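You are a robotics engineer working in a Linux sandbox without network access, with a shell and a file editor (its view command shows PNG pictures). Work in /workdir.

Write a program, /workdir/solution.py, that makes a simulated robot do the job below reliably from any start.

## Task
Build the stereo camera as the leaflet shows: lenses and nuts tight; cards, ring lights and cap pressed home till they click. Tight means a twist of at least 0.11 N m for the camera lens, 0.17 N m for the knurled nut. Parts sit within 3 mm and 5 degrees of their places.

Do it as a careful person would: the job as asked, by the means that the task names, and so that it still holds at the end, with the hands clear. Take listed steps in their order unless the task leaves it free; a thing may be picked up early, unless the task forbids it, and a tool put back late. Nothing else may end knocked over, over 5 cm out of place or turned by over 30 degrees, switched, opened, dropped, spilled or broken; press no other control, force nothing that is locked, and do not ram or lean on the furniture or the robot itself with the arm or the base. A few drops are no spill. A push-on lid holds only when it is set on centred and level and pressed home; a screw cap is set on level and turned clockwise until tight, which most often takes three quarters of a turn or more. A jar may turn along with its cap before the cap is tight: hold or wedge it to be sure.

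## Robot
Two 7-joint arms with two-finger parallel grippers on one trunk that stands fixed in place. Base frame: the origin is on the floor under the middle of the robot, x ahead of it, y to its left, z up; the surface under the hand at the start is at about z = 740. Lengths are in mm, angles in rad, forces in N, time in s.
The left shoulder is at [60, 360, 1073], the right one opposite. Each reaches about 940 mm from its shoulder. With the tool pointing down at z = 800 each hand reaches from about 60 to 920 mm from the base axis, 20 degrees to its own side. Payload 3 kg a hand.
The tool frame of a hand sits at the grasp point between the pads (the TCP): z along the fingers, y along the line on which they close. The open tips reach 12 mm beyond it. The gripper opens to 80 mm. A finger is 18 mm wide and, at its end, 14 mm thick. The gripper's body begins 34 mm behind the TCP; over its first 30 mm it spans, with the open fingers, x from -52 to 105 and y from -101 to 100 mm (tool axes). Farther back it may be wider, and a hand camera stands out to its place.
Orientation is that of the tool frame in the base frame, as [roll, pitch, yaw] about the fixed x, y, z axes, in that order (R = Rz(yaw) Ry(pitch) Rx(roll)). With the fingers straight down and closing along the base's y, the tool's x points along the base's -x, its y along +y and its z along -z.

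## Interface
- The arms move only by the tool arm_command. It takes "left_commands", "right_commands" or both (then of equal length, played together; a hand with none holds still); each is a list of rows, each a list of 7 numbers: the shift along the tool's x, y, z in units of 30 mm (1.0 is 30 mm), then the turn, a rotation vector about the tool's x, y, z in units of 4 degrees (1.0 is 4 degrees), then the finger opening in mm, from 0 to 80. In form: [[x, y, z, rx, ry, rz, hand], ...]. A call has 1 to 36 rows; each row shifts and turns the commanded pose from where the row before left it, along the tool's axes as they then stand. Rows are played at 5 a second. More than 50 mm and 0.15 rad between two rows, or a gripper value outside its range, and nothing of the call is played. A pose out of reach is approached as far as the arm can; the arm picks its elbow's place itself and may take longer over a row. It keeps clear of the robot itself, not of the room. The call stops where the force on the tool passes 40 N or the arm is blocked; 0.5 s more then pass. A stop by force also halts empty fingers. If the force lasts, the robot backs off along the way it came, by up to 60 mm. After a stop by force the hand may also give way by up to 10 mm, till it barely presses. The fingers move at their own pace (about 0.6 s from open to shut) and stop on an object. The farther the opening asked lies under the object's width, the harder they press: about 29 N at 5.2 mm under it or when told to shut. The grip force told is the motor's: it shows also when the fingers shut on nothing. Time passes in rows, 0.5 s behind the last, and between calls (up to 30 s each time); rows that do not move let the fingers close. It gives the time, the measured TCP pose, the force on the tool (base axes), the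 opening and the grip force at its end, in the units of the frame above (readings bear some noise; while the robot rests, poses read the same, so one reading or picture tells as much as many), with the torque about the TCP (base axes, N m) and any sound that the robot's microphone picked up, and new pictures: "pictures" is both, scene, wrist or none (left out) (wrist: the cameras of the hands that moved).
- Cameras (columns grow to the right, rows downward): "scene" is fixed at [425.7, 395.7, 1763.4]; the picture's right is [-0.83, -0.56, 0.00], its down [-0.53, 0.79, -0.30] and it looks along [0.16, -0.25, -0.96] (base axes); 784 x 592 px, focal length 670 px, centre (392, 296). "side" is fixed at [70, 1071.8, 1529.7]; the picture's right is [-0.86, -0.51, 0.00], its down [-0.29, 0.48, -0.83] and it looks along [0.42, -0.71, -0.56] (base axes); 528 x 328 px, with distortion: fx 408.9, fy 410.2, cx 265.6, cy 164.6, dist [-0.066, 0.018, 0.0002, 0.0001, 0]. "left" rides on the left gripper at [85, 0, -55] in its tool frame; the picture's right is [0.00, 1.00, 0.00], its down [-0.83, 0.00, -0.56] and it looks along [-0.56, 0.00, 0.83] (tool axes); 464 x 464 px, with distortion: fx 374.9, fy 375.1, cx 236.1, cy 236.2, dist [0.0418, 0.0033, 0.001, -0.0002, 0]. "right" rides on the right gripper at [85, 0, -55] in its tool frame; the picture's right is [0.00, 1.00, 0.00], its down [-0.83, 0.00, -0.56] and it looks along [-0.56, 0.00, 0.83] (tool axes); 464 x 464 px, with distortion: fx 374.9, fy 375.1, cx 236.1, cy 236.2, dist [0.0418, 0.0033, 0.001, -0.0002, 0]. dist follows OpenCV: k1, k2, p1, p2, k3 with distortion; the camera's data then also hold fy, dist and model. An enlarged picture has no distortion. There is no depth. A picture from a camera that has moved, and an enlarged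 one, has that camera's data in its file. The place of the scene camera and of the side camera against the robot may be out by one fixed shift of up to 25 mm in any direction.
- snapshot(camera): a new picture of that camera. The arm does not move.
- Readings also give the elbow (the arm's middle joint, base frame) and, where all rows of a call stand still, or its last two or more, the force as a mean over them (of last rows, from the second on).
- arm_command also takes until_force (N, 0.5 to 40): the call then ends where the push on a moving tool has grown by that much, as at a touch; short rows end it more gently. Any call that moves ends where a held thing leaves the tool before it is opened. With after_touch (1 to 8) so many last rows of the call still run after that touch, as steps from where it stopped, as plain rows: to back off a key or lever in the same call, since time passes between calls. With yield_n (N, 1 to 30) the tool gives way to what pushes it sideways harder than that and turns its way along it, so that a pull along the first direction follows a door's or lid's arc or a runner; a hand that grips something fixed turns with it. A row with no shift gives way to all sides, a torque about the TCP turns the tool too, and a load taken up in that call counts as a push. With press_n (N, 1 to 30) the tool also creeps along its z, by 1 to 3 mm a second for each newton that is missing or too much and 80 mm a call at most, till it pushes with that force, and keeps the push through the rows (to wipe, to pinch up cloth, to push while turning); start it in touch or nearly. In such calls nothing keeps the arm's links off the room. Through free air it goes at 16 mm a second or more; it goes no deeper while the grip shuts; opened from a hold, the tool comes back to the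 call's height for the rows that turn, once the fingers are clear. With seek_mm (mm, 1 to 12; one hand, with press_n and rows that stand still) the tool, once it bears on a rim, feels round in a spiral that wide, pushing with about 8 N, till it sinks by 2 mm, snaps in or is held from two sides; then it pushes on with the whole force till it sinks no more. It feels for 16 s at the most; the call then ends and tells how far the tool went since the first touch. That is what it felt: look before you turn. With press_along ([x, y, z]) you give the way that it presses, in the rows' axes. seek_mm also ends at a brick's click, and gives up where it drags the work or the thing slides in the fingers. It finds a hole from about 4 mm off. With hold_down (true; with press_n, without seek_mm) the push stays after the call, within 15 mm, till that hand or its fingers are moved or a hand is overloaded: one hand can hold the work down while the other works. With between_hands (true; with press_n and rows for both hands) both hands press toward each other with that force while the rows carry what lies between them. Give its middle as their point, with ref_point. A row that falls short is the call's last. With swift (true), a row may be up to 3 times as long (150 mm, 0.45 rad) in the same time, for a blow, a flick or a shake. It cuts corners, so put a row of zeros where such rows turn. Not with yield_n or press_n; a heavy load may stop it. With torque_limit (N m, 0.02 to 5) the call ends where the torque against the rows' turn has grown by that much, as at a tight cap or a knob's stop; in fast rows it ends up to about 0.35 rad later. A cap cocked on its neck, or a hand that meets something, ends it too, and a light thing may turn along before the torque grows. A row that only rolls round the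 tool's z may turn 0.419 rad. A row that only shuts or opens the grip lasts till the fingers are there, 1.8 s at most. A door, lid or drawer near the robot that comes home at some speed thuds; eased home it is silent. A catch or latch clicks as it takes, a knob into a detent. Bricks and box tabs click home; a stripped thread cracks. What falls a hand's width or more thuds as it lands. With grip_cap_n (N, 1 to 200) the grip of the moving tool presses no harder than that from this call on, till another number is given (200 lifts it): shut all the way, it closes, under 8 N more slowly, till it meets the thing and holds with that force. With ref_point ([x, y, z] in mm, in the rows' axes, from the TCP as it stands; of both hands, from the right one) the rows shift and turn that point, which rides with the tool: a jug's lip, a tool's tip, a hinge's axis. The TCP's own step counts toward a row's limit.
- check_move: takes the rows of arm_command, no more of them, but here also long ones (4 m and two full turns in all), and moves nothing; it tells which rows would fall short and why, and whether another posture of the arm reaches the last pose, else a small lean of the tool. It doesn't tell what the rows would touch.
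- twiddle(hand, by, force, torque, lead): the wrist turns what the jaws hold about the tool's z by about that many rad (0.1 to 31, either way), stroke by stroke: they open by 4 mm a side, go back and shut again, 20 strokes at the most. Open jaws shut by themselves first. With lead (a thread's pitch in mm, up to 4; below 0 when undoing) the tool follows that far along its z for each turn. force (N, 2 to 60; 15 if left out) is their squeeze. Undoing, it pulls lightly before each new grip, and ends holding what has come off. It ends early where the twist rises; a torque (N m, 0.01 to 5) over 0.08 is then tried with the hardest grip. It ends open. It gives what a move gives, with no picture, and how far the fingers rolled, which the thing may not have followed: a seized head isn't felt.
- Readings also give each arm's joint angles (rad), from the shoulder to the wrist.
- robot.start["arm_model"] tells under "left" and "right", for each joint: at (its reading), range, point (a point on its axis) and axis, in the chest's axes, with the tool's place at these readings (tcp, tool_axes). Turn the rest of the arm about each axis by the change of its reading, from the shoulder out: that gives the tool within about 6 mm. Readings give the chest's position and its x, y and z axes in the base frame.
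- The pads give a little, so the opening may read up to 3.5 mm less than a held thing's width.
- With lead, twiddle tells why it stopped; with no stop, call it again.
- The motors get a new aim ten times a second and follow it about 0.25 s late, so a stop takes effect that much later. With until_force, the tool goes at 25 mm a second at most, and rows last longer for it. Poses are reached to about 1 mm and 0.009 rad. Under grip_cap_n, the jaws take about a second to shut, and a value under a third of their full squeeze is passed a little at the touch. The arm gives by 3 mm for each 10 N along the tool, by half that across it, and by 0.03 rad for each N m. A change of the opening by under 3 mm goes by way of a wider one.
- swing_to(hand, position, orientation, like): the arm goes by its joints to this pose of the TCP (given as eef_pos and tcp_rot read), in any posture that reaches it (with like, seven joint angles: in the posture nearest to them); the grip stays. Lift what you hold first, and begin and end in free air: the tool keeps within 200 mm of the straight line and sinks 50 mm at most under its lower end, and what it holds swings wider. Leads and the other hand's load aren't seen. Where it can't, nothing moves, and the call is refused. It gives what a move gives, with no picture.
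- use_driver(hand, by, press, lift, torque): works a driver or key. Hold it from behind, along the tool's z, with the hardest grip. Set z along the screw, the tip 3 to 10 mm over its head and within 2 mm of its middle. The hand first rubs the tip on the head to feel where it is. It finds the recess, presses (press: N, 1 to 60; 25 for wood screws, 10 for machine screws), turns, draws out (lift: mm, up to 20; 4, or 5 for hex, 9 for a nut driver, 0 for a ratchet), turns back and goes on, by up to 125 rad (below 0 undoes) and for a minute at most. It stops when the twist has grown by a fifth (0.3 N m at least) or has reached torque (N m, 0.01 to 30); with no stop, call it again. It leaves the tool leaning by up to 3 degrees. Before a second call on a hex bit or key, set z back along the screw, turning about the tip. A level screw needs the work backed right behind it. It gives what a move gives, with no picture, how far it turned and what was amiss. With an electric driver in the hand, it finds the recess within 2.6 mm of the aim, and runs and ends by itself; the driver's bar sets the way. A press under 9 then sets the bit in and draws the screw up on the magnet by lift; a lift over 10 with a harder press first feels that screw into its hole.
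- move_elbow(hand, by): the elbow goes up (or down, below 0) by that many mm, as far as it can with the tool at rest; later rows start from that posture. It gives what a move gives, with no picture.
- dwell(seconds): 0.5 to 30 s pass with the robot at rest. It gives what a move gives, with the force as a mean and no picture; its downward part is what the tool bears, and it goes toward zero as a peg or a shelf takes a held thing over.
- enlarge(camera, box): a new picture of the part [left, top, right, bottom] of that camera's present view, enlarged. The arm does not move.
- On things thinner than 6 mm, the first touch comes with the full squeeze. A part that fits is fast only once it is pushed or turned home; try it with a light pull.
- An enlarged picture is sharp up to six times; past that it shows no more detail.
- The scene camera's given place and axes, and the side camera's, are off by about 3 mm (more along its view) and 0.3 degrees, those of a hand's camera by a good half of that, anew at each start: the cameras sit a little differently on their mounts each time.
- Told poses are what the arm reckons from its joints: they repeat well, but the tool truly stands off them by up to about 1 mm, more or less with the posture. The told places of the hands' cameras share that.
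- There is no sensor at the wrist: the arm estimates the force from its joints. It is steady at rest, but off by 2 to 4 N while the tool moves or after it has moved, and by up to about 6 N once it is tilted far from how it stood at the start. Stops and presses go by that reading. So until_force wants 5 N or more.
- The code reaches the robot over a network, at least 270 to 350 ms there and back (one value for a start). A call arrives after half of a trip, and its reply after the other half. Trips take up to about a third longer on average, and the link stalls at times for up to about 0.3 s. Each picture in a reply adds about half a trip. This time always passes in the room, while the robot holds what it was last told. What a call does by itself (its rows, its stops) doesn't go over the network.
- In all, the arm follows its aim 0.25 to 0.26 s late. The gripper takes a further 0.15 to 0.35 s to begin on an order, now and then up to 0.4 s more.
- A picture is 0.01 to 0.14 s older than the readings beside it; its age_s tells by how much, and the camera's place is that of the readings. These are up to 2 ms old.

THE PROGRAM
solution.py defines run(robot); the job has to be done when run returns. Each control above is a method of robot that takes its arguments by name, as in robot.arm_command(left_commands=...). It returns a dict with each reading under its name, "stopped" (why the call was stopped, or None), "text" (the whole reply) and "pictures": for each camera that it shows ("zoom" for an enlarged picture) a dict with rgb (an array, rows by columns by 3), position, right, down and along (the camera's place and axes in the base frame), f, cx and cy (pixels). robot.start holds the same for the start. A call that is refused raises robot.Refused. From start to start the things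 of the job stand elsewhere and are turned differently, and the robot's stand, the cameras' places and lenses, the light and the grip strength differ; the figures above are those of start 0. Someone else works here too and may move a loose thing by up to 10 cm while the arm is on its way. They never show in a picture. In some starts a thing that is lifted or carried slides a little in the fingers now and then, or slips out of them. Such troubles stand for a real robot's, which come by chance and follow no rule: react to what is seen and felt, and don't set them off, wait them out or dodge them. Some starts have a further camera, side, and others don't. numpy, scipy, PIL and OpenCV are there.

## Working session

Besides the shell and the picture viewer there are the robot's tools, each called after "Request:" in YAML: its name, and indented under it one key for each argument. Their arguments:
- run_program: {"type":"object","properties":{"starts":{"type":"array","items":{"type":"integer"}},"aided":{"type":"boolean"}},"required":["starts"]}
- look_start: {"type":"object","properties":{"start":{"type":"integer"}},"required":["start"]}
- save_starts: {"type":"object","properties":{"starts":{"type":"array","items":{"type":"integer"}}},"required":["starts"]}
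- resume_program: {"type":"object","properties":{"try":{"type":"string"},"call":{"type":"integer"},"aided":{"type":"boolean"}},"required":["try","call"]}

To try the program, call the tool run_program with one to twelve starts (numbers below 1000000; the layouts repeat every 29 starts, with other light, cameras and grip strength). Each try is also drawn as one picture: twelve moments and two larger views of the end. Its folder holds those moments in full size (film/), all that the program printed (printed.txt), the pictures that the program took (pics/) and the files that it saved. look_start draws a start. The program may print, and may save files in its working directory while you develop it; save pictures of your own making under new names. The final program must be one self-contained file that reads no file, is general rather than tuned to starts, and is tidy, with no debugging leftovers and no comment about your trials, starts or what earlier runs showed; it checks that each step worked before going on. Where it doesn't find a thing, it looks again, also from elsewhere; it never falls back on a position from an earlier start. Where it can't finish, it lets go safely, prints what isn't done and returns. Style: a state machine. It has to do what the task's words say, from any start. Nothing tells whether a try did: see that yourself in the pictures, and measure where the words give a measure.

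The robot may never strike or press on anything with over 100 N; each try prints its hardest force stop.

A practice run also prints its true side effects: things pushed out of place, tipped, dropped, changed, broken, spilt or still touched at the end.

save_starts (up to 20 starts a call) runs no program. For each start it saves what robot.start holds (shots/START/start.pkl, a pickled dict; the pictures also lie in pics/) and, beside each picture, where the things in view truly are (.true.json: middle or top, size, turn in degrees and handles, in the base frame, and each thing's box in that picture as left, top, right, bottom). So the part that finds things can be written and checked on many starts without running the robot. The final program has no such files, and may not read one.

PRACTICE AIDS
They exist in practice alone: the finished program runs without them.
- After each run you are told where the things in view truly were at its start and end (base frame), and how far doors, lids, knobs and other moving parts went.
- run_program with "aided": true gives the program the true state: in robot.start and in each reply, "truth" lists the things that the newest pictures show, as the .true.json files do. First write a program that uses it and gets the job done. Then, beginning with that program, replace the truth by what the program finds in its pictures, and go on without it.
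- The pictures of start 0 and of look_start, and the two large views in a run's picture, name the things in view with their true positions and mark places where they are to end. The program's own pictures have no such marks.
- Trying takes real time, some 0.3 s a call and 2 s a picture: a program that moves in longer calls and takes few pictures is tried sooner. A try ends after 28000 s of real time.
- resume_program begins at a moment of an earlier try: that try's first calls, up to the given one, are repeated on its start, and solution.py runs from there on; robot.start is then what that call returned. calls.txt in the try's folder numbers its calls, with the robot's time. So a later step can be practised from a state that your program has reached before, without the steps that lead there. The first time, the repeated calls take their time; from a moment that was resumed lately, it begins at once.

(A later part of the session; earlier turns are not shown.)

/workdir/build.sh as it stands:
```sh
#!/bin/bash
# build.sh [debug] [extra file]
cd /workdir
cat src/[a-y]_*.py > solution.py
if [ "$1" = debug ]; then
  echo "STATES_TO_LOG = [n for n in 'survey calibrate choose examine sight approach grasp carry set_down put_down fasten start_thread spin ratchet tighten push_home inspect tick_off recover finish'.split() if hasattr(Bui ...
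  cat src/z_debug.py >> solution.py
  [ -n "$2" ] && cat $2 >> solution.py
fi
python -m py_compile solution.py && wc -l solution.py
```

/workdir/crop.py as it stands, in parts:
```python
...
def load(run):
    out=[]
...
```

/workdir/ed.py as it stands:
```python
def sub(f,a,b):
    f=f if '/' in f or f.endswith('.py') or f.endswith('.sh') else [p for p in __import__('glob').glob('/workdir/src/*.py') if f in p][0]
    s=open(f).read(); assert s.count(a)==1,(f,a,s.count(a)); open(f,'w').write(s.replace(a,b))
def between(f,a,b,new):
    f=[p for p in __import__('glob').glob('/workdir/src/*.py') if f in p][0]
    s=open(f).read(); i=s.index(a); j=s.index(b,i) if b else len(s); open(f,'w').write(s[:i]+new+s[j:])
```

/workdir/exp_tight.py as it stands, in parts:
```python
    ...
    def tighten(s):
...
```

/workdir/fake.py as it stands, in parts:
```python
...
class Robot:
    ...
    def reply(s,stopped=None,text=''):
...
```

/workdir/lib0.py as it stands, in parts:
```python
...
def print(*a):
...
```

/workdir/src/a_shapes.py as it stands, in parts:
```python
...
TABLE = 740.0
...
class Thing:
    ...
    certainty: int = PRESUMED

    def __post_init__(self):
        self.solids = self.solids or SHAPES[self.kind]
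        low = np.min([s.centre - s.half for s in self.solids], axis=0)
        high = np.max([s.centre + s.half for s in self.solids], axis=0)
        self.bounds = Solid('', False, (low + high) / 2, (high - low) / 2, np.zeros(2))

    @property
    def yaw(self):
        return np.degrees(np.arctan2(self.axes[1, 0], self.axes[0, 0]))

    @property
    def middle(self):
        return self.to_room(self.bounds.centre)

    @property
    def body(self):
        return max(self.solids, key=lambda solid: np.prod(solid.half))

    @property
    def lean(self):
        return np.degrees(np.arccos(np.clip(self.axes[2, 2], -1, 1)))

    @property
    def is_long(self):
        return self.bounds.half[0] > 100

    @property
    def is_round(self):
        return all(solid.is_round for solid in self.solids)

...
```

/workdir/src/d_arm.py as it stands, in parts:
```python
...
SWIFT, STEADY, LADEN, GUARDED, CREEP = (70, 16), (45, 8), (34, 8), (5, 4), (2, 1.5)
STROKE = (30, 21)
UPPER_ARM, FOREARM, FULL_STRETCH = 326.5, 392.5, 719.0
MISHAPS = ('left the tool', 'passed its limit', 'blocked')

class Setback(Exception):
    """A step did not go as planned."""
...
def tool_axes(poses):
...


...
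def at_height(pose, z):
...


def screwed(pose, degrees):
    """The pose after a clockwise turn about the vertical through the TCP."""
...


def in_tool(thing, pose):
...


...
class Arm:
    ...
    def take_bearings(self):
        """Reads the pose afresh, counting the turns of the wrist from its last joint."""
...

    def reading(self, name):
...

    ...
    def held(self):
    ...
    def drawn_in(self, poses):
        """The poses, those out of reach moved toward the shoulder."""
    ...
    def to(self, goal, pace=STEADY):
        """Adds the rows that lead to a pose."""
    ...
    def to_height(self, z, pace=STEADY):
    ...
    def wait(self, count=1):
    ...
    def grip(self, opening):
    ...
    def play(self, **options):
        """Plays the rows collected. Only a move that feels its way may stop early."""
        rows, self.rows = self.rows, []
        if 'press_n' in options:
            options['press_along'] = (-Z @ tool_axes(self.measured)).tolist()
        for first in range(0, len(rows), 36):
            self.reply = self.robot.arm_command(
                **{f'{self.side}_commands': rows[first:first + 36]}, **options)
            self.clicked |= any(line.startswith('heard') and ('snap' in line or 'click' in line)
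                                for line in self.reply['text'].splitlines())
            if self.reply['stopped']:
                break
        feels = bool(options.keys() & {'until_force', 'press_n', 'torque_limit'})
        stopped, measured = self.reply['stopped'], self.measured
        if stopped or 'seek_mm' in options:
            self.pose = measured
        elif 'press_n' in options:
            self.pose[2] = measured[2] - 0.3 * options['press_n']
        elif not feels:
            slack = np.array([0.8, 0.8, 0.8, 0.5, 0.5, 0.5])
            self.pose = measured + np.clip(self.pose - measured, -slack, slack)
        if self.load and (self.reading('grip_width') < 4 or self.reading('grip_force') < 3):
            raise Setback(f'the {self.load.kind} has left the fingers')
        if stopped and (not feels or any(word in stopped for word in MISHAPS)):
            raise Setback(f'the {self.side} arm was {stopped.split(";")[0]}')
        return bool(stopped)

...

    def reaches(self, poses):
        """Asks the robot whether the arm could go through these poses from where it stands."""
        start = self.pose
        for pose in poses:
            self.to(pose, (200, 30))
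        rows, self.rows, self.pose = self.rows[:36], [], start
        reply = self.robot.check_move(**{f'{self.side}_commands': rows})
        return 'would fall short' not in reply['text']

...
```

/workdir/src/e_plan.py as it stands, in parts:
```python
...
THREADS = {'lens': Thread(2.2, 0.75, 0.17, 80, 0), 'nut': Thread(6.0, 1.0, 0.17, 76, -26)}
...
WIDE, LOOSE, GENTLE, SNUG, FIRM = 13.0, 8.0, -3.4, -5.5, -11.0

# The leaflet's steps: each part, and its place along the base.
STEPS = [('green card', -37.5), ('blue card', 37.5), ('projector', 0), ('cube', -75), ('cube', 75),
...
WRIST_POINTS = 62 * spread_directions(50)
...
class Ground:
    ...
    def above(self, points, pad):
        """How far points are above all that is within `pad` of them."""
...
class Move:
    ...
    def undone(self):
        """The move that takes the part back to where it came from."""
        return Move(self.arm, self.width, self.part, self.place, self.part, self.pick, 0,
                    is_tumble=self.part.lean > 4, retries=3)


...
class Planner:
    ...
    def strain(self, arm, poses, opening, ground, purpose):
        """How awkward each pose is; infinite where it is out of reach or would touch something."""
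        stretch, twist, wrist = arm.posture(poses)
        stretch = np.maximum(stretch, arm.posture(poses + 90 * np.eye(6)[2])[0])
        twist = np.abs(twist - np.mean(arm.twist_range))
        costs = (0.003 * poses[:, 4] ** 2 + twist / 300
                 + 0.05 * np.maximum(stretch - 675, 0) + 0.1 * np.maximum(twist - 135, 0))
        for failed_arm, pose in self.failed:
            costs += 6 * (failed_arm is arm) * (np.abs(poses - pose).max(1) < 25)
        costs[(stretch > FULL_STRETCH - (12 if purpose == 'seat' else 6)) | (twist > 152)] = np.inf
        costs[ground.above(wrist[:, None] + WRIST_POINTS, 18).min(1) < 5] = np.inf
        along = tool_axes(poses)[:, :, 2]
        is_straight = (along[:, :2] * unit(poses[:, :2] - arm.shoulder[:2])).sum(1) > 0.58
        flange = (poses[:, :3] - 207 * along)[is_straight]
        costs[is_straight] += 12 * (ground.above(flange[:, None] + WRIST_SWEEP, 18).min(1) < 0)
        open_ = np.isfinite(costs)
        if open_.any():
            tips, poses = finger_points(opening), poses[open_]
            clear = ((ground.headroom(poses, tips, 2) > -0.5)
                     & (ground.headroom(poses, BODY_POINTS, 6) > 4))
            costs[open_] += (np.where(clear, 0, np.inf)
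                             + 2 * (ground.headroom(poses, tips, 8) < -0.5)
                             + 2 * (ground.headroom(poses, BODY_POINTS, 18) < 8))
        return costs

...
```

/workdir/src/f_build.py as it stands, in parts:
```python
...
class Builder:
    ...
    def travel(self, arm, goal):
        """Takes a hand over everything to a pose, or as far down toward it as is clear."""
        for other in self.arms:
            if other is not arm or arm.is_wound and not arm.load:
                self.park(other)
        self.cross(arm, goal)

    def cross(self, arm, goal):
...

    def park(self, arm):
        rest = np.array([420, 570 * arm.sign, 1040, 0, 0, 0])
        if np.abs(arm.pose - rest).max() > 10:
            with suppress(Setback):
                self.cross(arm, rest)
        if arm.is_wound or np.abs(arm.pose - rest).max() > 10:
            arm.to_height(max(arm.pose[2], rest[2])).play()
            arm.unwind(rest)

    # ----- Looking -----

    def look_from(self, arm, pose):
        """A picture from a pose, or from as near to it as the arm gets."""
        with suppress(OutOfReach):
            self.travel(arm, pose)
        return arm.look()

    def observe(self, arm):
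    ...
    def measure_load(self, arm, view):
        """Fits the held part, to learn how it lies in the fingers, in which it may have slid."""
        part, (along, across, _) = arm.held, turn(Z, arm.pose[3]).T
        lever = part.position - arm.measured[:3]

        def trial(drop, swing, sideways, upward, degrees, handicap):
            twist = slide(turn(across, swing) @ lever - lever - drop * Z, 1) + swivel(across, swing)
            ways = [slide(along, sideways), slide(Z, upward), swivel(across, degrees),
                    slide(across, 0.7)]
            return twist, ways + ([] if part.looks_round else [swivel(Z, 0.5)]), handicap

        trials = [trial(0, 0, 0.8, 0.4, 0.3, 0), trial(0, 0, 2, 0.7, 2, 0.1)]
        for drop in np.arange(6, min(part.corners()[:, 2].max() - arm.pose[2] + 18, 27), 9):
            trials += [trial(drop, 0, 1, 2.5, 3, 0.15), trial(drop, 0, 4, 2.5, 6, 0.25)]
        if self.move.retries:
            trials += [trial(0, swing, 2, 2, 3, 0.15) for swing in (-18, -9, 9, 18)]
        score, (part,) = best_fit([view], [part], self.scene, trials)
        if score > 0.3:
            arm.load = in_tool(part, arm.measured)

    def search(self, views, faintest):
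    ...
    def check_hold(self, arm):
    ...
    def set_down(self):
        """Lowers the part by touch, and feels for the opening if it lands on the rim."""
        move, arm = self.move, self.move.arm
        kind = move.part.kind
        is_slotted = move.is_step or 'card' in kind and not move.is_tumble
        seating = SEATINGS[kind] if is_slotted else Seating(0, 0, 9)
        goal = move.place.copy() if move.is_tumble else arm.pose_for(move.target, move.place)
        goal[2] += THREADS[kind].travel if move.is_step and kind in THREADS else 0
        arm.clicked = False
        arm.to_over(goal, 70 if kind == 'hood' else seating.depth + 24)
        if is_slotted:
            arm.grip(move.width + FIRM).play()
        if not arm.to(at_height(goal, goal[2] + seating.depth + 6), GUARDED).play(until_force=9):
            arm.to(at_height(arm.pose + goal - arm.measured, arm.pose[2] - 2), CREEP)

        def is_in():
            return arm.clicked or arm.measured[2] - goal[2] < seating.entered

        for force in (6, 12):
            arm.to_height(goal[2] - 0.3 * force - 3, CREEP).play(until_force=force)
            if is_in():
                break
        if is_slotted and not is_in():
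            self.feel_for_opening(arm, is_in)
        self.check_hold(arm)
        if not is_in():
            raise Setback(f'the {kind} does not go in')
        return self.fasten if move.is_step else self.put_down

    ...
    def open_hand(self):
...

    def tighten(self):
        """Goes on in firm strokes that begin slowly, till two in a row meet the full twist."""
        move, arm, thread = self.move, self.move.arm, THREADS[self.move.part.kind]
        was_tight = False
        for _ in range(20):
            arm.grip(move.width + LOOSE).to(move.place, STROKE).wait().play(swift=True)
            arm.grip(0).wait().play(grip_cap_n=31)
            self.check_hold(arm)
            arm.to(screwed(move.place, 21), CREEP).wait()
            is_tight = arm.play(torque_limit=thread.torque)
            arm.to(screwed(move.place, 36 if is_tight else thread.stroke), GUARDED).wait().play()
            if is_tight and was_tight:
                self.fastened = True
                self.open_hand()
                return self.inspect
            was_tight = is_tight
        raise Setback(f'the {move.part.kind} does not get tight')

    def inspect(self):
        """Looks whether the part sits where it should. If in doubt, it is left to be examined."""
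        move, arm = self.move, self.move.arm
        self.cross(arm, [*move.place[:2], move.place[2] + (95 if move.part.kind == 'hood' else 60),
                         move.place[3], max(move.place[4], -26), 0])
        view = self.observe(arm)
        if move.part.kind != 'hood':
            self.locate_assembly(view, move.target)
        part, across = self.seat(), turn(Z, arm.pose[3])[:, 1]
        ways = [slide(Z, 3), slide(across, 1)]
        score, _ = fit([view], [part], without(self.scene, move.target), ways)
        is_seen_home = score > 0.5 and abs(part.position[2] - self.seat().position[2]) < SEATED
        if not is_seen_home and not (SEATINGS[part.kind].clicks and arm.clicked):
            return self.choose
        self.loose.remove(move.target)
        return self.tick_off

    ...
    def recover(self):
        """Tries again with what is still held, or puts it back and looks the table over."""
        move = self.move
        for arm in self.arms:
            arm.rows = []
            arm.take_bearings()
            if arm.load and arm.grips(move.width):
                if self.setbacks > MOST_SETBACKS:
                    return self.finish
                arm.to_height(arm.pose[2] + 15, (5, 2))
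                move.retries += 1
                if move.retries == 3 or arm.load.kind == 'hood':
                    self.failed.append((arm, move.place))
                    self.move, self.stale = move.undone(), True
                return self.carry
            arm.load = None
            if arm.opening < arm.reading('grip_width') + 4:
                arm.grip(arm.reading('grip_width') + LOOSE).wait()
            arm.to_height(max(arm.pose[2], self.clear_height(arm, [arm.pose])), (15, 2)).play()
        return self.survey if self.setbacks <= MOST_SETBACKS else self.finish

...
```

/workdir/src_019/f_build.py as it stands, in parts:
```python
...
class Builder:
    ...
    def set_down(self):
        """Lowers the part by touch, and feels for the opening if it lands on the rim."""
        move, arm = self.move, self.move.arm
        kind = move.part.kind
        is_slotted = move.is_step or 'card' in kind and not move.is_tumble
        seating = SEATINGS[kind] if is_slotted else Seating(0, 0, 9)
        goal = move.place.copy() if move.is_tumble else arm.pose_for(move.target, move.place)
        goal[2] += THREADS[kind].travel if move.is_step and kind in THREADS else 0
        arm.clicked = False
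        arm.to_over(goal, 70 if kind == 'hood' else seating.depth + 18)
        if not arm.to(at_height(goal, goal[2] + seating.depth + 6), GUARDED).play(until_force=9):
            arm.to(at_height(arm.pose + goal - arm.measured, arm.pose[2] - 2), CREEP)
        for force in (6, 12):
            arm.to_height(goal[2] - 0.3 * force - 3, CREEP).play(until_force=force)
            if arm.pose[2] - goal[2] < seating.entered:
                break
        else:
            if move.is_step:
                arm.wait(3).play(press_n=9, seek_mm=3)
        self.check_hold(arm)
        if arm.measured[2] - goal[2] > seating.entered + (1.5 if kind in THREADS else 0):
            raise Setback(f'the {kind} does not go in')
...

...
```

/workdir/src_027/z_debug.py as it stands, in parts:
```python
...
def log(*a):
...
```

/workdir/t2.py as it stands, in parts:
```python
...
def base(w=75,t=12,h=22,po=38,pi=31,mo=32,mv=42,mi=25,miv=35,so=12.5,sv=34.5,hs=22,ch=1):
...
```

```bash
cd /workdir && python t17.py lens 028 | cut -c1-130; python t16.py 028 | head -60
```

```text
028_start174 295 pick 772.4 goal 819.8 u6:0.6 abs 820.4 == fasten 820.2
028_start174 365 pick 772.2 goal 818.8 u6:0.8 abs 819.6 == fasten 819.7
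028_start175 246 pick 773.4 goal 820.7 u6:0.3 abs 821.0 == fasten 820.7
028_start175 314 pick 771.8 goal 818.6 u6:1.1 abs 819.7 == fasten 819.5
028_start176 251 pick 772.2 goal 819.5 u6:-0.1 abs 819.4 == fasten 819.5
028_start176 296 pick 772.7 goal 820.2 u6:2.0 u12:1.9 p3:-0.1 abs 820.1 == fasten 819.5
028_start177 262 pick 771.9 goal 819.1 u6:0.6 abs 819.7 == fasten 819.5
028_start177 382 pick 772.5 goal 818.4 u6:1.3 abs 819.7 == fasten 819.2
028_start178 247 pick 772.4 goal 819.1 u6:0.8 abs 819.9 == fasten 819.9
028_start178 292 pick 771.7 goal 818.0 u6:1.5 abs 819.5 == fasten 819.2
028_start180 274 pick 772.8 goal 820.3 u6:-0.1 abs 820.2 == fasten 819.9
028_start180 319 pick 773.2 goal 820.8 u6:-0.2 abs 820.6 == fasten 820.5
028_start184 419 pick 771.9 goal 819.4 u6:2.5 u12:-0.2 abs 819.2 == fasten 818.8
028_start184 464 pick 772.4 goal 819.7 u6:0.1 abs 819.8 == fasten 819.6
028_start185 275 pick 773.4 goal 819.9 u6:1.2 abs 821.1 == fasten 820.4
028_start185 345 pick 772.4 goal 820.4 u6:-0.4 abs 820.0 == fasten 819.8
028_start186 274 pick 772.1 goal 819.4 u6:0.0 abs 819.4 == fasten 819.2
028_start186 318 pick 772.1 goal 819.8 u6:-0.2 abs 819.6 == fasten 819.6
028_start187 276 pick 772.4 goal 819.4 u6:0.7 abs 820.1 == fasten 819.9
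028_start187 320 pick 773.1 goal 820.3 u6:0.2 abs 820.5 == fasten 820.4
028_start191 279 pick 773.2 goal 820.7 u6:0.2 abs 820.9 == fasten 820.5
028_start191 325 pick 772.3 goal 818.4 u6:1.0 abs 819.4 == fasten 819.7
028_start192 274 pick 772.7 goal 819.5 u6:1.1 abs 820.6 == fasten 819.7
028_start192 318 pick 772.4 goal 819.5 u6:0.4 abs 819.9 == fasten 819.5
start174 full 36.1 r g28 z779.4: - 2 2 | l g28 z779.2: - - 2 3
start175 full 32.7 l g34 z778.8: - 2 9 | r g34 z779.2: - 2 - 2 2
start176 full 30.3 l g33 z779.0: - 3 3 | r g33 z778.9: - 6 4
start177 full 26.9 l g27 z778.8: - 4 - 2 2 | r g27 z778.9: - - - 7 10
start178 full 29.3 l g30 z779.5: - 13 2 | r g30 z778.8: - 2 2
start180 full 24.8 r g27 z779.3: - 2 2 | l g27 z778.9: - - 2 6
start184 full 31.5 l g33 z779.4: - - 4 3 | r g33 z779.1: 5 - - 2 2
start185 full 24.5 l g26 z779.0: - - 2 - 2 3 | r g26 z779.3: - 2 3
start186 full 14.7 l g28 z779.1: - 3 3 | r g27 z779.3: - - - - - - - - - - - - - - - - 2 - - - | r g29 z779.7: - - 4 - - - - - - - - 7 - 8 - - - - - - | r g28 z779.6: - 9 - - 10 - - 12 - - - 11 - - - - - - - - | r g26 z779.6: 14 14
start187 full 25.4 l g26 z779.9: - 3 3 | r g26 z778.4: - 13 3
start191 full 32.4 l g34 z779.3: - 11 13 | r g34 z778.6: - 3 3
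start192 full 23.4 l g24 z778.2: - - - - - - - - - - - - - - - - - - - 9 | l g24 z778.7: - 9 9 | r g24 z779.0: - 4 10
```

```bash
cd /workdir && for d in runs/029_*; do echo $d; grep -h "^R " $d/log.txt | cut -c1-120; done
```

```text
runs/029_start177
R normal left g 27.3  - - 6 - 5 4 rel 88 z 765.0 base -96.0
R cap 31 pace 1.5 dz 0 g 26.4 2 3 3 3 2 3 rel 87 z 765.0 base -96.0
R cap 31 pace 5 dz 0 g 27.2 2 - - rel 86 z 765.0 base -96.0
R cap 31 pace 5 dz -3 g 27.4 - 2 2 2 2 - rel 84 z 765.0 base -96.0
R cap 200 pace 5 dz -3 g 27.1 2 2 1 - 2 - rel 83 z 765.0 base -96.0
R normal right g 26.8  - - 2 2 rel 116 z 765.0 base -96.0
R cap 31 pace 1.5 dz 0 g 26.7 3 8 - - rel 114 z 765.0 base -97.0
R cap 31 pace 5 dz 0 g 27.2 - - rel 113 z 765.0 base -97.0
R cap 31 pace 5 dz -3 g 27.1 - 8 - - rel 112 z 765.0 base -97.0
R cap 200 pace 5 dz -3 g 26.9 - - rel 111 z 765.0 base -97.0
runs/029_start186
R normal left g 28.0  - 3 3 rel -149 z 765.0 base -79.0
R cap 31 pace 1.5 dz 0 g 27.6 2 2 4 3 3 - rel -151 z 765.0 base -79.0
R cap 31 pace 5 dz 0 g 28.5 2 2 2 - - rel -152 z 765.0 base -79.0
R cap 31 pace 5 dz -3 g 28.6 2 2 3 2 2 2 rel -156 z 765.0 base -79.0
R cap 200 pace 5 dz -3 g 40.7 2 2 2 2 3 3 rel -159 z 765.0 base -79.0
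R normal right g 28.5  - - - 10 - 8 - rel -104 z 765.0 base -80.0
R cap 31 pace 1.5 dz 0 g 27.6 - - rel -105 z 765.0 base -80.0
R cap 31 pace 5 dz 0 g 28.0 - - rel -106 z 765.0 base -80.0
R cap 31 pace 5 dz -3 g 28.1 - - rel -106 z 765.0 base -80.0
R cap 200 pace 5 dz -3 g 41.3 4 - - rel -110 z 765.0 base -81.0
runs/029_start191
R normal left g 34.0  - 7 7 rel -16 z 765.0 base -96.0
R cap 31 pace 1.5 dz 0 g 34.1 9 9 10 12 10 10 rel -18 z 765.0 base -96.0
R cap 31 pace 5 dz 0 g 34.0 6 - 5 5 - - rel -19 z 765.0 base -96.0
R cap 31 pace 5 dz -3 g 34.4 5 6 5 - - rel -20 z 765.0 base -97.0
R cap 200 pace 5 dz -3 g 34.2 5 3 5 - - rel -20 z 765.0 base -97.0
R normal right g 33.6  - 11 15 rel -83 z 765.0 base -97.0
R cap 31 pace 1.5 dz 0 g 33.9 12 3 12 - - rel -84 z 765.0 base -98.0
R cap 31 pace 5 dz 0 g 34.1 4 2 - - rel -85 z 765.0 base -98.0
R cap 31 pace 5 dz -3 g 34.1 2 6 2 6 - 7 rel -86 z 765.0 base -99.0
R cap 200 pace 5 dz -3 g 33.9 2 7 2 - 7 - rel -88 z 765.0 base -99.0
runs/029_start192
R normal left g 24.3  - - - - - - - rel -178 z 765.0 base -96.0
R cap 31 pace 1.5 dz 0 g 24.0 - - rel -178 z 765.0 base -97.0
R cap 31 pace 5 dz 0 g 24.0 - - rel -178 z 765.0 base -97.0
R cap 31 pace 5 dz -3 g 24.2 - - rel -179 z 765.0 base -97.0
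R cap 200 pace 5 dz -3 g 23.9 - - rel -179 z 765.0 base -97.0
R normal right g 24.3  - - - 3 2 rel 177 z 765.0 base -98.0
R cap 31 pace 1.5 dz 0 g 23.9 - - rel 176 z 765.0 base -98.0
R cap 31 pace 5 dz 0 g 24.0 - 2 2 - - rel 174 z 765.0 base -98.0
R cap 31 pace 5 dz -3 g 24.4 2 8 8 - - rel 173 z 765.0 base -99.0
R cap 200 pace 5 dz -3 g 24.0 2 8 - - rel 172 z 765.0 base -99.0
```

```bash
cd /workdir && export OMP_NUM_THREADS=1 && cat > t18.py <<'E'
import glob,re,sys,pickle,os
import numpy as np
wrap=lambda a:(a+180)%360-180
for d in sorted(sum([glob.glob(f'/workdir/runs/{r}_*') for r in sys.argv[2:]],[])):
    if not os.path.exists(d+'/views.pkl'): continue
    V=pickle.load(open(d+'/views.pkl','rb')); L=open(d+'/log.txt').read().split('\n')
    name={'nut':'knurled nut','lens':'camera lens'}[sys.argv[1]]
    def rel(k):
        T=V[k][-1] or []; p=V[k][7]
        n=[t for t in T if t['name']==name]; b=[t for t in T if t['name'] in('camera base',)]
        if not n or not b: return None
        n=min(n,key=lambda t:np.linalg.norm(np.array(t['centre'][:2])-p[:2]))
        return n['yaw']-b[0]['yaw']
    kind=None; last=None; out=[]; state=None; start=None
    for i,l in enumerate(L):
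        if l.startswith('   plan'): kind=l.split()[2] if (' step ' in l or ' resume ' in l) else None
        if l.startswith('== '): state=l.split()[1]
        if l.startswith('   look'):
            k=int(l.split()[1])
            if state=='carry': last=k
            if state=='inspect' and kind==sys.argv[1] and start is not None:
                a,b=rel(start),rel(k)
                out.append(None if a is None or b is None else int(wrap(b-a)))
        if l.startswith('== start_thread') and kind==sys.argv[1] and 'resume' not in [x for x in L[:i] if x.startswith('   plan')][-1]: start=last
    print(os.path.basename(d),out)
E
python t18.py nut 028 024; python t18.py lens 028
```

```text
024_start10 [-24, -27]
024_start13 [-29, -30]
024_start14 [-25, -26]
024_start15 [-27, -26]
024_start16 [-33, -29]
024_start17 []
024_start18 [-26, -33]
024_start19 [-32, -28]
024_start5 [-26, -26]
024_start7 [-30, -18]
024_start8 [-32, -28]
024_start9 [-35, -36]
028_start174 [-30, -30]
028_start175 [-31, -31]
028_start176 [-31, -30]
028_start177 [-27, -26]
028_start178 [-35, -28]
028_start180 [-28, -32]
028_start184 [-28, -32]
028_start185 [-34, -26]
028_start186 [-29, -78]
028_start187 [-26, -30]
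028_start191 [-33, -34]
028_start192 [-49, -24]
028_start174 [3, 5]
028_start175 [1, 2]
028_start176 [-1, 2]
028_start177 [0, 2]
028_start178 [2, 3]
028_start180 [2, 2]
028_start184 [5, 5]
028_start185 [7, 3]
028_start186 [2, 2]
028_start187 [3, 5]
028_start191 [4, -1]
028_start192 [4, 5]
```

```bash
cd /workdir && cp -r src src_029 && python - <<'E'
from ed import *
# wound arm
between('d_arm','''    @property
    def is_wound(self):''','''    def reaches(self, poses):''','''    @property
    def winding(self):
        """How far the joints that turn about the arm's length are from their middle."""
        return np.abs(self.reading('joint angles')[[0, 2, 4]])

    def unwind(self, pose):
        """Rises into free air and swings over a pose, in the posture that the arm began with."""
        self.to_height(max(self.pose[2], FREE_AIR), LADEN).play()
        pose = self.drawn_in([at_height(pose, FREE_AIR)])[0]
        self.reply = self.robot.swing_to(
            hand=self.side, position=pose[:3].tolist(),
            orientation=Rotation.from_matrix(tool_axes(pose)).as_euler('xyz').tolist(),
            like=list(self.robot.start[f'{self.side}_joint angles']))
        self.take_bearings()

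''')
sub('d_arm',"MISHAPS = ('left the tool', 'passed its limit', 'blocked')","FREE_AIR = 1040                 # a height at which an arm may swing about\nWOUND = 1.5                     # rad; joints turned further than this may run into their ends\nMISHAPS = ('left the tool', 'passed its limit', 'blocked')")
sub('d_arm','''        if stopped and (not feels or any(word in stopped for word in MISHAPS)):''','''        if stopped and (not feels or self.had_mishap):''')
sub('d_arm','''    @property
    def measured(self):''','''    @property
    def had_mishap(self):
        return any(words in (self.reply.get('stopped') or '') for words in MISHAPS)

    @property
    def measured(self):''')
sub('f_build',"if other is not arm or arm.is_wound and not arm.load:","if other is not arm or arm.winding.max() > WOUND and not arm.load:")
between('f_build',"    def park(self, arm):","    # ----- Looking",'''    def park(self, arm):
        rest = np.array([420, 570 * arm.sign, FREE_AIR, 0, 0, 0])
        if np.abs(arm.pose - rest).max() > 10:
            with suppress(Setback):
                self.cross(arm, rest)
        if np.abs(arm.pose - rest).max() > 10 or (arm.winding > [WOUND, 0.75, 0.75]).any():
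            arm.unwind(rest)

''')
sub('f_build','''                arm.to_height(arm.pose[2] + 15, (5, 2))
                move.retries += 1
                if move.retries == 3 or arm.load.kind == 'hood':
                    self.failed.append((arm, move.place))
                    self.move, self.stale = move.undone(), True
                return self.carry
''','''                is_futile = arm.had_mishap or arm.load.kind == 'hood'
                move.retries = max(move.retries + 1, MOST_RETRIES * is_futile)
                if move.retries == MOST_RETRIES:
                    self.failed.append((arm, move.place))
                    self.move, self.stale = move.undone(), True
                arm.to_height(arm.pose[2] + 15, (5, 2))
                if arm.winding.max() > WOUND:
                    arm.unwind(arm.pose)
                return self.carry
''')
sub('e_plan',"is_tumble=self.part.lean > 4, retries=3)","is_tumble=self.part.lean > 4, retries=MOST_RETRIES)")
sub('e_plan',"# The leaflet's steps: each","MOST_RETRIES = 3                # with a part in hand, before it is taken back\n\n# The leaflet's steps: each")
# wrist room
sub('e_plan','''        along = tool_axes(poses)[:, :, 2]
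        is_straight''','''        costs += 12 * (ground.above(wrist[:, None] + 1.5 * WRIST_POINTS, 18).min(1) < 0)
        along = tool_axes(poses)[:, :, 2]
        is_straight''')
# heights by touch rather than by sight
sub('f_build','''        if score > 0.3:
            arm.load = in_tool(part, arm.measured)''','''        if score > 0.3:
            part.position[2] = min(part.position[2], arm.held.position[2])  # it cannot have risen
            arm.load = in_tool(part, arm.measured)''')
sub('f_build','''        goal[2] += THREADS[kind].travel if move.is_step and kind in THREADS else 0
''','''        if move.is_step:
            goal[2] += TABLE - self.base.position[2] + (kind in THREADS and THREADS[kind].travel)
''')
between('f_build',"    def tighten(self):","    def inspect(self):",'''    def tighten(self):
        """Goes on in firm strokes that begin slowly, till two of them have met the full twist.

        In some postures the arm does not feel the twist. A part whose height was measured before
        it was taken up again has then had two turns to spare, and the pads have slipped on it.
        """
        move, arm, thread = self.move, self.move.arm, THREADS[self.move.part.kind]
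        place, met = at_height(move.place, move.place[2] - 3), 0
        for _ in range(11):
            arm.grip(move.width + LOOSE).to(place, STROKE).wait().play(swift=True)
            arm.grip(0).wait().play(grip_cap_n=31)
            self.check_hold(arm)
            is_tight = arm.to(screwed(place, 21), CREEP).wait().play(torque_limit=thread.torque)
            arm.to(screwed(place, 36 if is_tight else thread.stroke), GUARDED).wait().play()
            met += is_tight
            if met == 2:
                break
        if met < 2 and not move.is_resumed:
            raise Setback(f'the {move.part.kind} does not get tight')
        self.fastened = True
        self.open_hand()
        return self.inspect

''')
E
grep -n "is_wound" src/*.py *.py | grep -v "^solution"; cat src/a_shapes.py
```

```text
"""Builds the stereo camera of the leaflet.

The hand cameras find every part by its colour and then fit a model of its shape to the edges in
the picture. A planner picks hand, wrist turn and lean for each part so that the hand stays clear
of everything else, and a state machine works through the leaflet, checking each step.
Lengths are in mm, angles in degrees and forces in N, all in the robot's base frame.
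"""
from collections import Counter
from contextlib import suppress
from dataclasses import dataclass
from functools import lru_cache
from itertools import product

import cv2
import numpy as np
from scipy.spatial.transform import Rotation

# ---------------------------------------------------------------------------------------------
# Shapes
# ---------------------------------------------------------------------------------------------

TABLE = 740.0
X, Y, Z = np.eye(3)

PALETTE = {
    'table': (80, 128, 165), 'hand': (0, 0, 0), 'grey': (190, 194, 190), 'white': (225, 226, 215),
    'slate': (115, 120, 120), 'black': (32, 36, 40), 'red': (205, 38, 36), 'wine': (80, 32, 36),
    'gold': (190, 160, 65), 'yellow': (230, 192, 22), 'orange': (228, 118, 40),
    'green': (48, 150, 76), 'blue': (42, 100, 195), 'navy': (36, 52, 98),
    'purple': (112, 72, 185), 'smoke': (50, 44, 66), 'rust': (150, 68, 18),
}
COLOURS = list(PALETTE)


def unit(vector):
    return vector / np.maximum(np.linalg.norm(vector, axis=-1, keepdims=True), 1e-9)


def turn(axis, degrees):
    return Rotation.from_rotvec(np.radians(degrees) * np.asarray(axis, float)).as_matrix()


def wrap(angle, period=360.0):
    return (angle + period / 2) % period - period / 2


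@dataclass
class Solid:
    """An upright prism, round or square, that may have a hole of the same form through it."""
    colour: str
    is_round: bool
    centre: np.ndarray
    half: np.ndarray
    hole: np.ndarray

    def _span(self, origin, rays, half):
        """Where rays enter and leave the endless prism of this half size."""
        if self.is_round:
            a = (rays[:, :2] ** 2).sum(1) + 1e-12
            b = rays[:, :2] @ origin[:2]
            square = b * b - a * (origin[:2] @ origin[:2] - half[0] ** 2)
            root = np.sqrt(np.maximum(square, 0))
            return np.where(square > 0, (-b - root) / a, np.inf), (root - b) / a
        middle, width = -origin[:2] / rays[:, :2], half[:2] / np.abs(rays[:, :2])
        return (middle - width).max(1), (middle + width).min(1)

    def hit(self, origin, rays):
        """How far each ray goes before it meets the solid."""
        origin = origin - self.centre
        middle, width = -origin[2] / rays[:, 2], self.half[2] / np.abs(rays[:, 2])
        enter, leave = self._span(origin, rays, self.half)
        enter, leave = np.maximum(enter, middle - width), np.minimum(leave, middle + width)
        if self.hole.any():
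            near, far = self._span(origin, rays, self.hole)
            enter = np.where((near < enter) & (enter < far), far, enter)
        return np.where((enter < leave) & (enter > 0), enter, np.inf)

    def distance(self, points):
        """How far points are from the solid, taken as filled; below zero inside it."""
        off = np.abs(points - self.centre)
        if self.is_round:
            off = np.c_[np.hypot(off[:, 0], off[:, 1]), off[:, 2]] - self.half[1:]
        else:
            off = off - self.half
        return np.linalg.norm(np.maximum(off, 0), axis=1) + np.minimum(off.max(1), 0)

    def grown(self, pad):
        return Solid(self.colour, self.is_round, self.centre, self.half + pad, np.zeros(2))

    def corners(self):
        """Points that span the solid."""
        a = np.linspace(0, 2 * np.pi, 16, False)
        ring = np.c_[np.cos(a), np.sin(a)] if self.is_round else product((1, -1), repeat=2)
        return self.centre + self.half * [[x, y, z] for x, y in ring for z in (1, -1)]

    def edges(self, eye, step):
        """Points and directions along all lines that can show as an edge from `eye`."""
        lines, points, tangents = [], [], []
        for half in (self.half[:2], self.hole) if self.hole.any() else (self.half[:2],):
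            for z in (-self.half[2], self.half[2]):
                if self.is_round:
                    a = np.linspace(0, 2 * np.pi, max(10, int(6.3 * half[0] / step)), False)
                    points.append(np.c_[half[0] * np.cos(a), half[0] * np.sin(a), z + 0 * a])
                    tangents.append(np.c_[-np.sin(a), np.cos(a), 0 * a])
                else:
                    ring = np.array([[1, 1, 1], [-1, 1, 1], [-1, -1, 1], [1, -1, 1]]) * [*half, z]
                    lines += zip(ring, np.roll(ring, 1, axis=0))
        if self.is_round:
            dx, dy = (eye - self.centre)[:2]
            spread = np.arccos(min(1.0, self.half[0] / (np.hypot(dx, dy) + 1e-9)))
            a = np.arctan2(dy, dx) + np.array([spread, -spread])
            posts = self.half[0] * np.c_[np.cos(a), np.sin(a)]
        else:
            posts = self.half[:2] * list(product((1, -1), repeat=2))
        lines += [(np.r_[p, -self.half[2]], np.r_[p, self.half[2]]) for p in posts]
        for start, end in lines:
            count = int(np.linalg.norm(end - start) / step)
            points.append(start + np.outer((np.arange(count) + 0.5) / max(count, 1), end - start))
            tangents.append(np.tile(unit(end - start), (count, 1)))
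        return np.vstack(points) + self.centre, np.vstack(tangents)


def block(colour, length, width, low, high, x=0.0, y=0.0, hole=(0, 0)):
    return Solid(colour, False, np.array([x, y, (low + high) / 2]),
                 np.array([length, width, high - low]) / 2, np.array(hole) / 2)


def tube(colour, diameter, low, high, x=0.0, bore=0.0):
    return Solid(colour, True, np.array([x, 0, (low + high) / 2]),
                 np.array([diameter, diameter, high - low]) / 2, np.array([bore, bore]) / 2)


def card(colour):
    chips = [block('black', 10.2, 11.2, z, z + 11.2, y=y)
             for z in (15.3, 31.5) for y in (-8.6, 8.6)]
    return [block(colour, 10, 37.5, 10, 48), block('gold', 5.5, 27, 0, 10), *chips]


def window(x, length, bore, collar):
    """A stretch of the hood's roof with a round hole in it."""
    return [block('yellow', length, 54, 74, 78, x, hole=(bore, bore)),
            tube('yellow', collar, 74, 78, x, bore)]


# Each shape stands on z = 0. The base's x runs along it, from the green slot to the blue one.
SHAPES = {
    'base': [block('grey', 320, 74.6, 0, 12), block('black', 31.8, 42, 12, 22, hole=(25, 35)),
             block('green', 11.4, 34.5, 12, 22, -37.5), block('blue', 11.4, 34.5, 12, 22, 37.5),
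             *(block('black', 37.8, 37.8, 12, 22, x, hole=(31, 31)) for x in (-75, 75)),
             *(tube('grey', 6, 12, 24.5, x) for x in (-141, 141))],
    'holder': [block('slate', 110, 50, 0, 5),
               *(block('slate', 12.5, 34.5, 5, 15, x) for x in (-30, 30))],
    'green card': card('green'),
    'blue card': card('blue'),
    'projector': [block('gold', 23.4, 33.8, 0, 45.6), tube('black', 17.6, 45.6, 61.8),
                  tube('wine', 12, 61, 61.9)],
    'cube': [block('red', 29.6, 29.6, 0, 31), tube('grey', 28, 31, 37.6, bore=21),
             tube('red', 21, 31, 37.5, bore=20.8)],
    'lens': [tube('grey', 20, 0, 5.2), tube('black', 29.5, 5.2, 31.2),
             tube('white', 29.6, 24.8, 27.2), tube('navy', 21.6, 30, 31.3)],
    'hood': [block('yellow', 310, 41, 0, 5), block('yellow', 210, 54, 0, 74, hole=(204, 48)),
             block('black', 204, 48, 5, 70),
             *window(0, 90, 13, 20), tube('yellow', 20, 78, 84, 0, 13),
             *window(-75, 60, 23.5, 42), tube('yellow', 42, 78, 84, -75, 35),
             *window(75, 60, 23.5, 42), tube('yellow', 42, 78, 84, 75, 35)],
    'nut': [tube('grey', 15.5, 0, 4), tube('grey', 24.4, 4, 16), tube('black', 6.5, -0.1, 16.1)],
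    'filter': [tube('purple', 33.3, 0, 14.2, bore=26.5), tube('smoke', 26.5, 0.1, 14.1)],
    'ring light': [tube('white', 54, 0, 17.8, bore=27.4), tube('black', 27.4, 17, 17.7),
                   tube('slate', 42.4, -0.1, 1)],
    'cap': [tube('orange', 29.6, 0, 14.9), tube('rust', 23, -0.1, 1)],
}


# How well it is known where and how a thing lies.
GUESSED, PRESUMED, EXAMINED = range(3)


@dataclass(eq=False)
class Thing:
    """A set of solids somewhere in the room."""
    kind: str
    position: np.ndarray
    axes: np.ndarray
    solids: list = None
    certainty: int = PRESUMED

    def __post_init__(self):
        self.solids = self.solids or SHAPES[self.kind]
        low = np.min([s.centre - s.half for s in self.solids], axis=0)
        high = np.max([s.centre + s.half for s in self.solids], axis=0)
        self.bounds = Solid('', False, (low + high) / 2, (high - low) / 2, np.zeros(2))

    @property
    def yaw(self):
        return np.degrees(np.arctan2(self.axes[1, 0], self.axes[0, 0]))

    @property
    def middle(self):
        return self.to_room(self.bounds.centre)

    @property
    def body(self):
        return max(self.solids, key=lambda solid: np.prod(solid.half))

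    @property
    def lean(self):
        return np.degrees(np.arccos(np.clip(self.axes[2, 2], -1, 1)))

    @property
    def is_long(self):
        return self.bounds.half[0] > 100

    @property
    def is_round(self):
        return all(solid.is_round for solid in self.solids)

    @property
    def looks_round(self):
        """Whether a turn about the vertical leaves it as it is."""
        return self.is_round and abs(self.axes[2, 2]) > 0.99

    def to_room(self, points):
        return np.asarray(points, float) @ self.axes.T + self.position

    def to_own(self, points):
        return (points - self.position) @ self.axes

    def placed(self, position, axes):
        return Thing(self.kind, np.array(position, float), axes, self.solids)

    def copy(self):
        return self.placed(self.position, self.axes)

    def shift(self, twist, pivot):
        """Moves it by twist[:3] and turns it by the rotation vector twist[3:] about `pivot`."""
        rotation = Rotation.from_rotvec(twist[3:]).as_matrix()
        self.position = pivot + rotation @ (self.position - pivot) + twist[:3]
        self.axes = rotation @ self.axes

    def outline(self, step=6.0):
        return self.to_room(np.vstack([s.edges(X * 1e3, step)[0] for s in self.solids]))

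    def corners(self):
        return self.to_room(np.vstack([solid.corners() for solid in self.solids]))

    def distance(self, points):
        own = self.to_own(points)
        return np.min([solid.distance(own) for solid in self.solids], axis=0)


def standing(kind, x, y, yaw=0.0, z=TABLE):
    return Thing(kind, np.array([x, y, z], float), turn(Z, yaw))


def without(things, *some):
    return [thing for thing in things if thing not in some]


def fingers(opening, pad=0.0):
    """The two fingers in the tool frame, each grown by `pad` on all sides."""
    return [block('hand', length + 2 * pad, outer - inner + 2 * pad, low - pad, high + pad,
                  y=side * (opening + inner + outer) / 2)
            for side in (-1, 1)
            for length, inner, outer, low, high in (
                (18, 0, 14.5, -7, 12), (20, 8, 21, -13, -7), (22, 11, 26.5, -34, -13))]


HAND_BODY = [block('hand', 40, 206, -112, -34), block('hand', 24, 32, -82, -46, x=-40),
             block('hand', 36, 28, -82, -48, x=90), block('hand', 90, 180, -190, -108)]
```

```bash
cd /workdir && export OMP_NUM_THREADS=1 && python - <<'E'
from ed import *
sub('f_build','''            part.position[2] = min(part.position[2], arm.held.position[2])  # it cannot have risen
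''','''            rise = part.position[2] - arm.held.position[2]
            part.position[2] -= rise * (0 < rise < 3)   # the arm knows heights better than that
''')
E
./build.sh debug && sed -n 1,60p t5.py && sed -n 1,40p fake.py
```

```text
2417 solution.py
from dev import *
import json
class Fake:
    def __init__(s,st): s.start=st
def layout(s):
    T={}
    for f in glob.glob(f'/workdir/shots/{s}/pics/*.true.json'):
        for t in json.load(open(f))['things']: T[(t['name'],tuple(t['centre']))]=t
    return [from_truth(t) for t in T.values()]
LEAF={1:((932,224),16),2:((919,268),-1),3:((927,118),6),4:((985,66),-4),6:((923,102),-4),8:((898,-149),-15),11:((1015,-6),-6)}
def simulate(s,things=None,verbose=True):
    st=pickle.load(open(f'/workdir/shots/0/start.pkl','rb')); arms=[Arm(Fake(st),h) for h in ('left','right')]
    T=things or layout(s); base=[t for t in T if t.kind=='base'][0]; loose=[t for t in T if t is not base]
    fixed=[standing('holder',*np.mean([t.position[:2] for t in T if 'card' in t.kind],0),90)]
    hood=[t for t in T if t.kind=='hood'][0]
    fixed.append(leaflet_board(*LEAF.get(s,((max(915,hood.position[0]+85,*[t.position[0]+75 for t in T if abs(t.position[1]-hood.position[1])<230]),hood.position[1]),0)),420))
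    top=(GRID[...,0]>base.position[0]*0+min(t.position[0] for t in T)-30)&(GRID[...,1]>-520)&(GRID[...,1]<760)
    mounted=[]; out=[]; t0=time.time(); ok=True
    for step in STEPS:
        for k in range(4):
            P=Planner(arms,loose,[base]+mounted+fixed,top,[])
            m=P.next_move(base,nominal_seat(base,step),not mounted)
            if m is None: out.append('FAIL '+step[0]); ok=False; break
            tag=m.arm.side[0].upper()+':'+m.part.kind[:4]+('' if m.is_step else '>(%d,%d,%d)'%(*m.target.position[:2],m.target.yaw))+(' t%d'%m.pick[4] if m.pick[4] else '')+(' KNOB' if m.width!=GRIPS[m.part.kind][0].width else '')+(' c%.0f'%m.cost if m.cost>(9 if m.is_step else 20) else '')
            out.append(tag) if not m.is_step or m.cost>9 else None
            if m.part is base: base=m.target; continue
            loose.remove(m.part)
            if m.is_step: mounted.append(m.target); break
            loose.append(m.target)
        if m is None or not m.is_step: ok=False; break
    if verbose or not ok: print(s,'%.0fs'%(time.time()-t0),'; '.join(out),flush=True)
    return ok
if __name__=='__main__':
    for s in map(int,sys.argv[1:]): simulate(s)
"""Offline stand-in for the robot: kinematics, crude contact, own renderer. Smoke tests only."""
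import sys,os,pickle,json,glob,runpy,numpy as np,cv2
from scipy.spatial.transform import Rotation
os.makedirs('/tmp/fk%s'%sys.argv[1],exist_ok=True); os.chdir('/tmp/fk%s'%sys.argv[1])
M=runpy.run_path('/workdir/solution.py'); globals().update({k:v for k,v in M.items() if not k.startswith('__')})
class Robot:
    class Refused(Exception): pass
    def __init__(s,n,events=''):
        T={}
        for f in glob.glob(f'/workdir/shots/{n}/pics/*.true.json'):
            for t in json.load(open(f))['things']: T[(t['name'],tuple(t['centre']))]=t
        s.things=[standing(NAME[t['name']],*t['centre'][:2],t['yaw'],t['foot_top_z'][0]) for t in T.values()]
        hood=s.get('hood')
        s.fixed=[standing('holder',*np.mean([t.position[:2] for t in s.things if 'card' in t.kind],0),90),
                 leaflet_board((max(925,hood.position[0]+95,*[t.position[0]+80 for t in s.things if abs(t.position[1]-hood.position[1])<230]),hood.position[1]),0,410)]
        s.start=pickle.load(open('/workdir/shots/0/start.pkl','rb')); s.t=0; s.events=events.split(','); s.seated=[]
        s.p={h:np.array(s.start[h+'_eef_pos']) for h in('left','right')}; s.R={h:tool_axes(np.zeros(6)) for h in s.p}
        s.w={h:80. for h in s.p}; s.held={h:None for h in s.p}; s.tz=0; s.picks=0
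    def get(s,k): return [t for t in s.things if t.kind==k][0]
    def support(s,t):
        b=s.get('base')
        for st in STEPS:
            if st[0]==t.kind and t is not b:
                q=nominal_seat(b,st)
                if np.linalg.norm(q.position[:2]-t.position[:2])<2: return q.position[2]+(THREADS[t.kind].travel if t.kind in THREADS else 0),True
        if 'card' in t.kind and s.fixed[0].distance(np.array([[*t.position[:2],742]]))[0]<0: return 745,False
        g=Ground([o for o in s.things+s.fixed if o is not t]); return g.heights[g.cells(t.outline())].max(),False
    def q7(s,h):
        sh=np.array([60,360 if h=='left' else -360]); b=np.degrees(np.arctan2(*(s.p[h][:2]-sh)[::-1]))
        y=pose_from(s.p[h],s.R[h],b-(45 if h=='left' else -45))[3]; return float(np.radians(y-b))*(1 if h=='left' else -1)
    def twiddle(s,hand,**k):
        t=min((o for o in s.things if o.kind=='lens'),key=lambda o:np.linalg.norm(o.position-s.p[hand])); s.t+=40; t.position[2]=TABLE+SEATINGS[t.kind].height; s.held[hand]=None; s.w[hand]=45
        r=s.reply('stopped: the twist at the wrist rose to the torque asked for'); r['fingers rolled']=1; r['strokes']=1; return r
    def reply(s,stopped=None,text=''):
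        r={'stopped':stopped,'text':text,'t':round(s.t,1)}
        for h in s.p:
            r.update({h+'_eef_pos':s.p[h].round(1).tolist(),h+'_tcp_rot':Rotation.from_matrix(s.R[h]).as_euler('xyz').round(3).tolist(),h+'_grip_width':s.w[h],h+'_grip_force':25*bool(s.held[h]),h+'_joint angles':[0]*6+[s.q7(h)],h+'_wrist_force':[0,0,0],h+'_wrist_torque':[0,0,s.tz]})
        return r
    def arm_command(s,left_commands=None,right_commands=None,swift=False,**k):
        h='left' if left_commands else 'right'; rows=left_commands or right_commands; s.t+=.9
```

```bash
cd /workdir && export OMP_NUM_THREADS=1 && ls shots && (timeout 500 python t5.py 0 1 2 3 4 5 6 7 8 9 > /tmp/a.txt 2>&1 & timeout 500 python t5.py 10 11 12 13 14 15 16 17 18 19 > /tmp/b.txt 2>&1; wait; cut -c1-250 /tmp/a.txt /tmp/b.txt)
```

```text
0
1
10
11
116
12
13
14
145
15
16
17
18
19
2
29
3
35
4
5
58
6
64
7
8
87
9
0 2s R:lens>(652,112,3) t10; L:nut>(628,-80,138)
1 2s L:lens>(484,64,159) t18; L:nut>(652,-8,57)
2 2s L:hood>(580,64,-91) t-18 KNOB; L:nut>(580,-8,-92)
3 2s L:hood>(700,-32,175) t-10 KNOB; L:nut>(604,-32,-124)
4 2s L:hood>(796,112,77) t-18 KNOB; L:nut>(556,-8,92) t-26 c22
5 2s L:cube>(676,280,-58) t-26 KNOB; L:hood>(772,160,-66) t-18 KNOB; L:nut>(724,-104,-94) t10
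6 13s L:base>(604,136,-58) c23; L:nut>(556,-8,40); R:nut t-26 c10
7 3s R:hood>(820,-32,-120) t-18 KNOB; R:lens>(628,-176,-160) t26; R:hood>(772,-104,-120) t-10 KNOB; L:nut>(652,-176,127) t-18
8 1s 
9 3s R:lens>(580,184,178); L:lens>(532,-32,153) t-10; L:hood>(604,328,-95) t-10 KNOB; L:nut>(604,-32,106)
10 2s R:hood>(844,-272,-87); R:nut t-26 c10
11 2s R:lens>(604,112,127); R:lens>(628,-152,98) t-10; L:hood>(700,424,95) t-26 KNOB
12 2s L:hood>(820,328,51)
13 1s L:proj>(508,-56,-7) KNOB; R:nut t-26 c13
14 2s R:lens>(676,136,18) t10; L:nut>(652,-56,-13)
15 1s R:hood>(556,-104,91) t-26 KNOB
16 2s R:lens>(628,-32,-52) t-26; L:hood>(772,328,138) t-33 KNOB c22; R:nut t-26 c11
17 3s R:hood>(772,-104,68); L:nut>(532,-224,15)
18 3s L:hood>(532,280,-91); L:nut>(508,-104,31)
19 2s R:lens>(508,64,83) t-10
```

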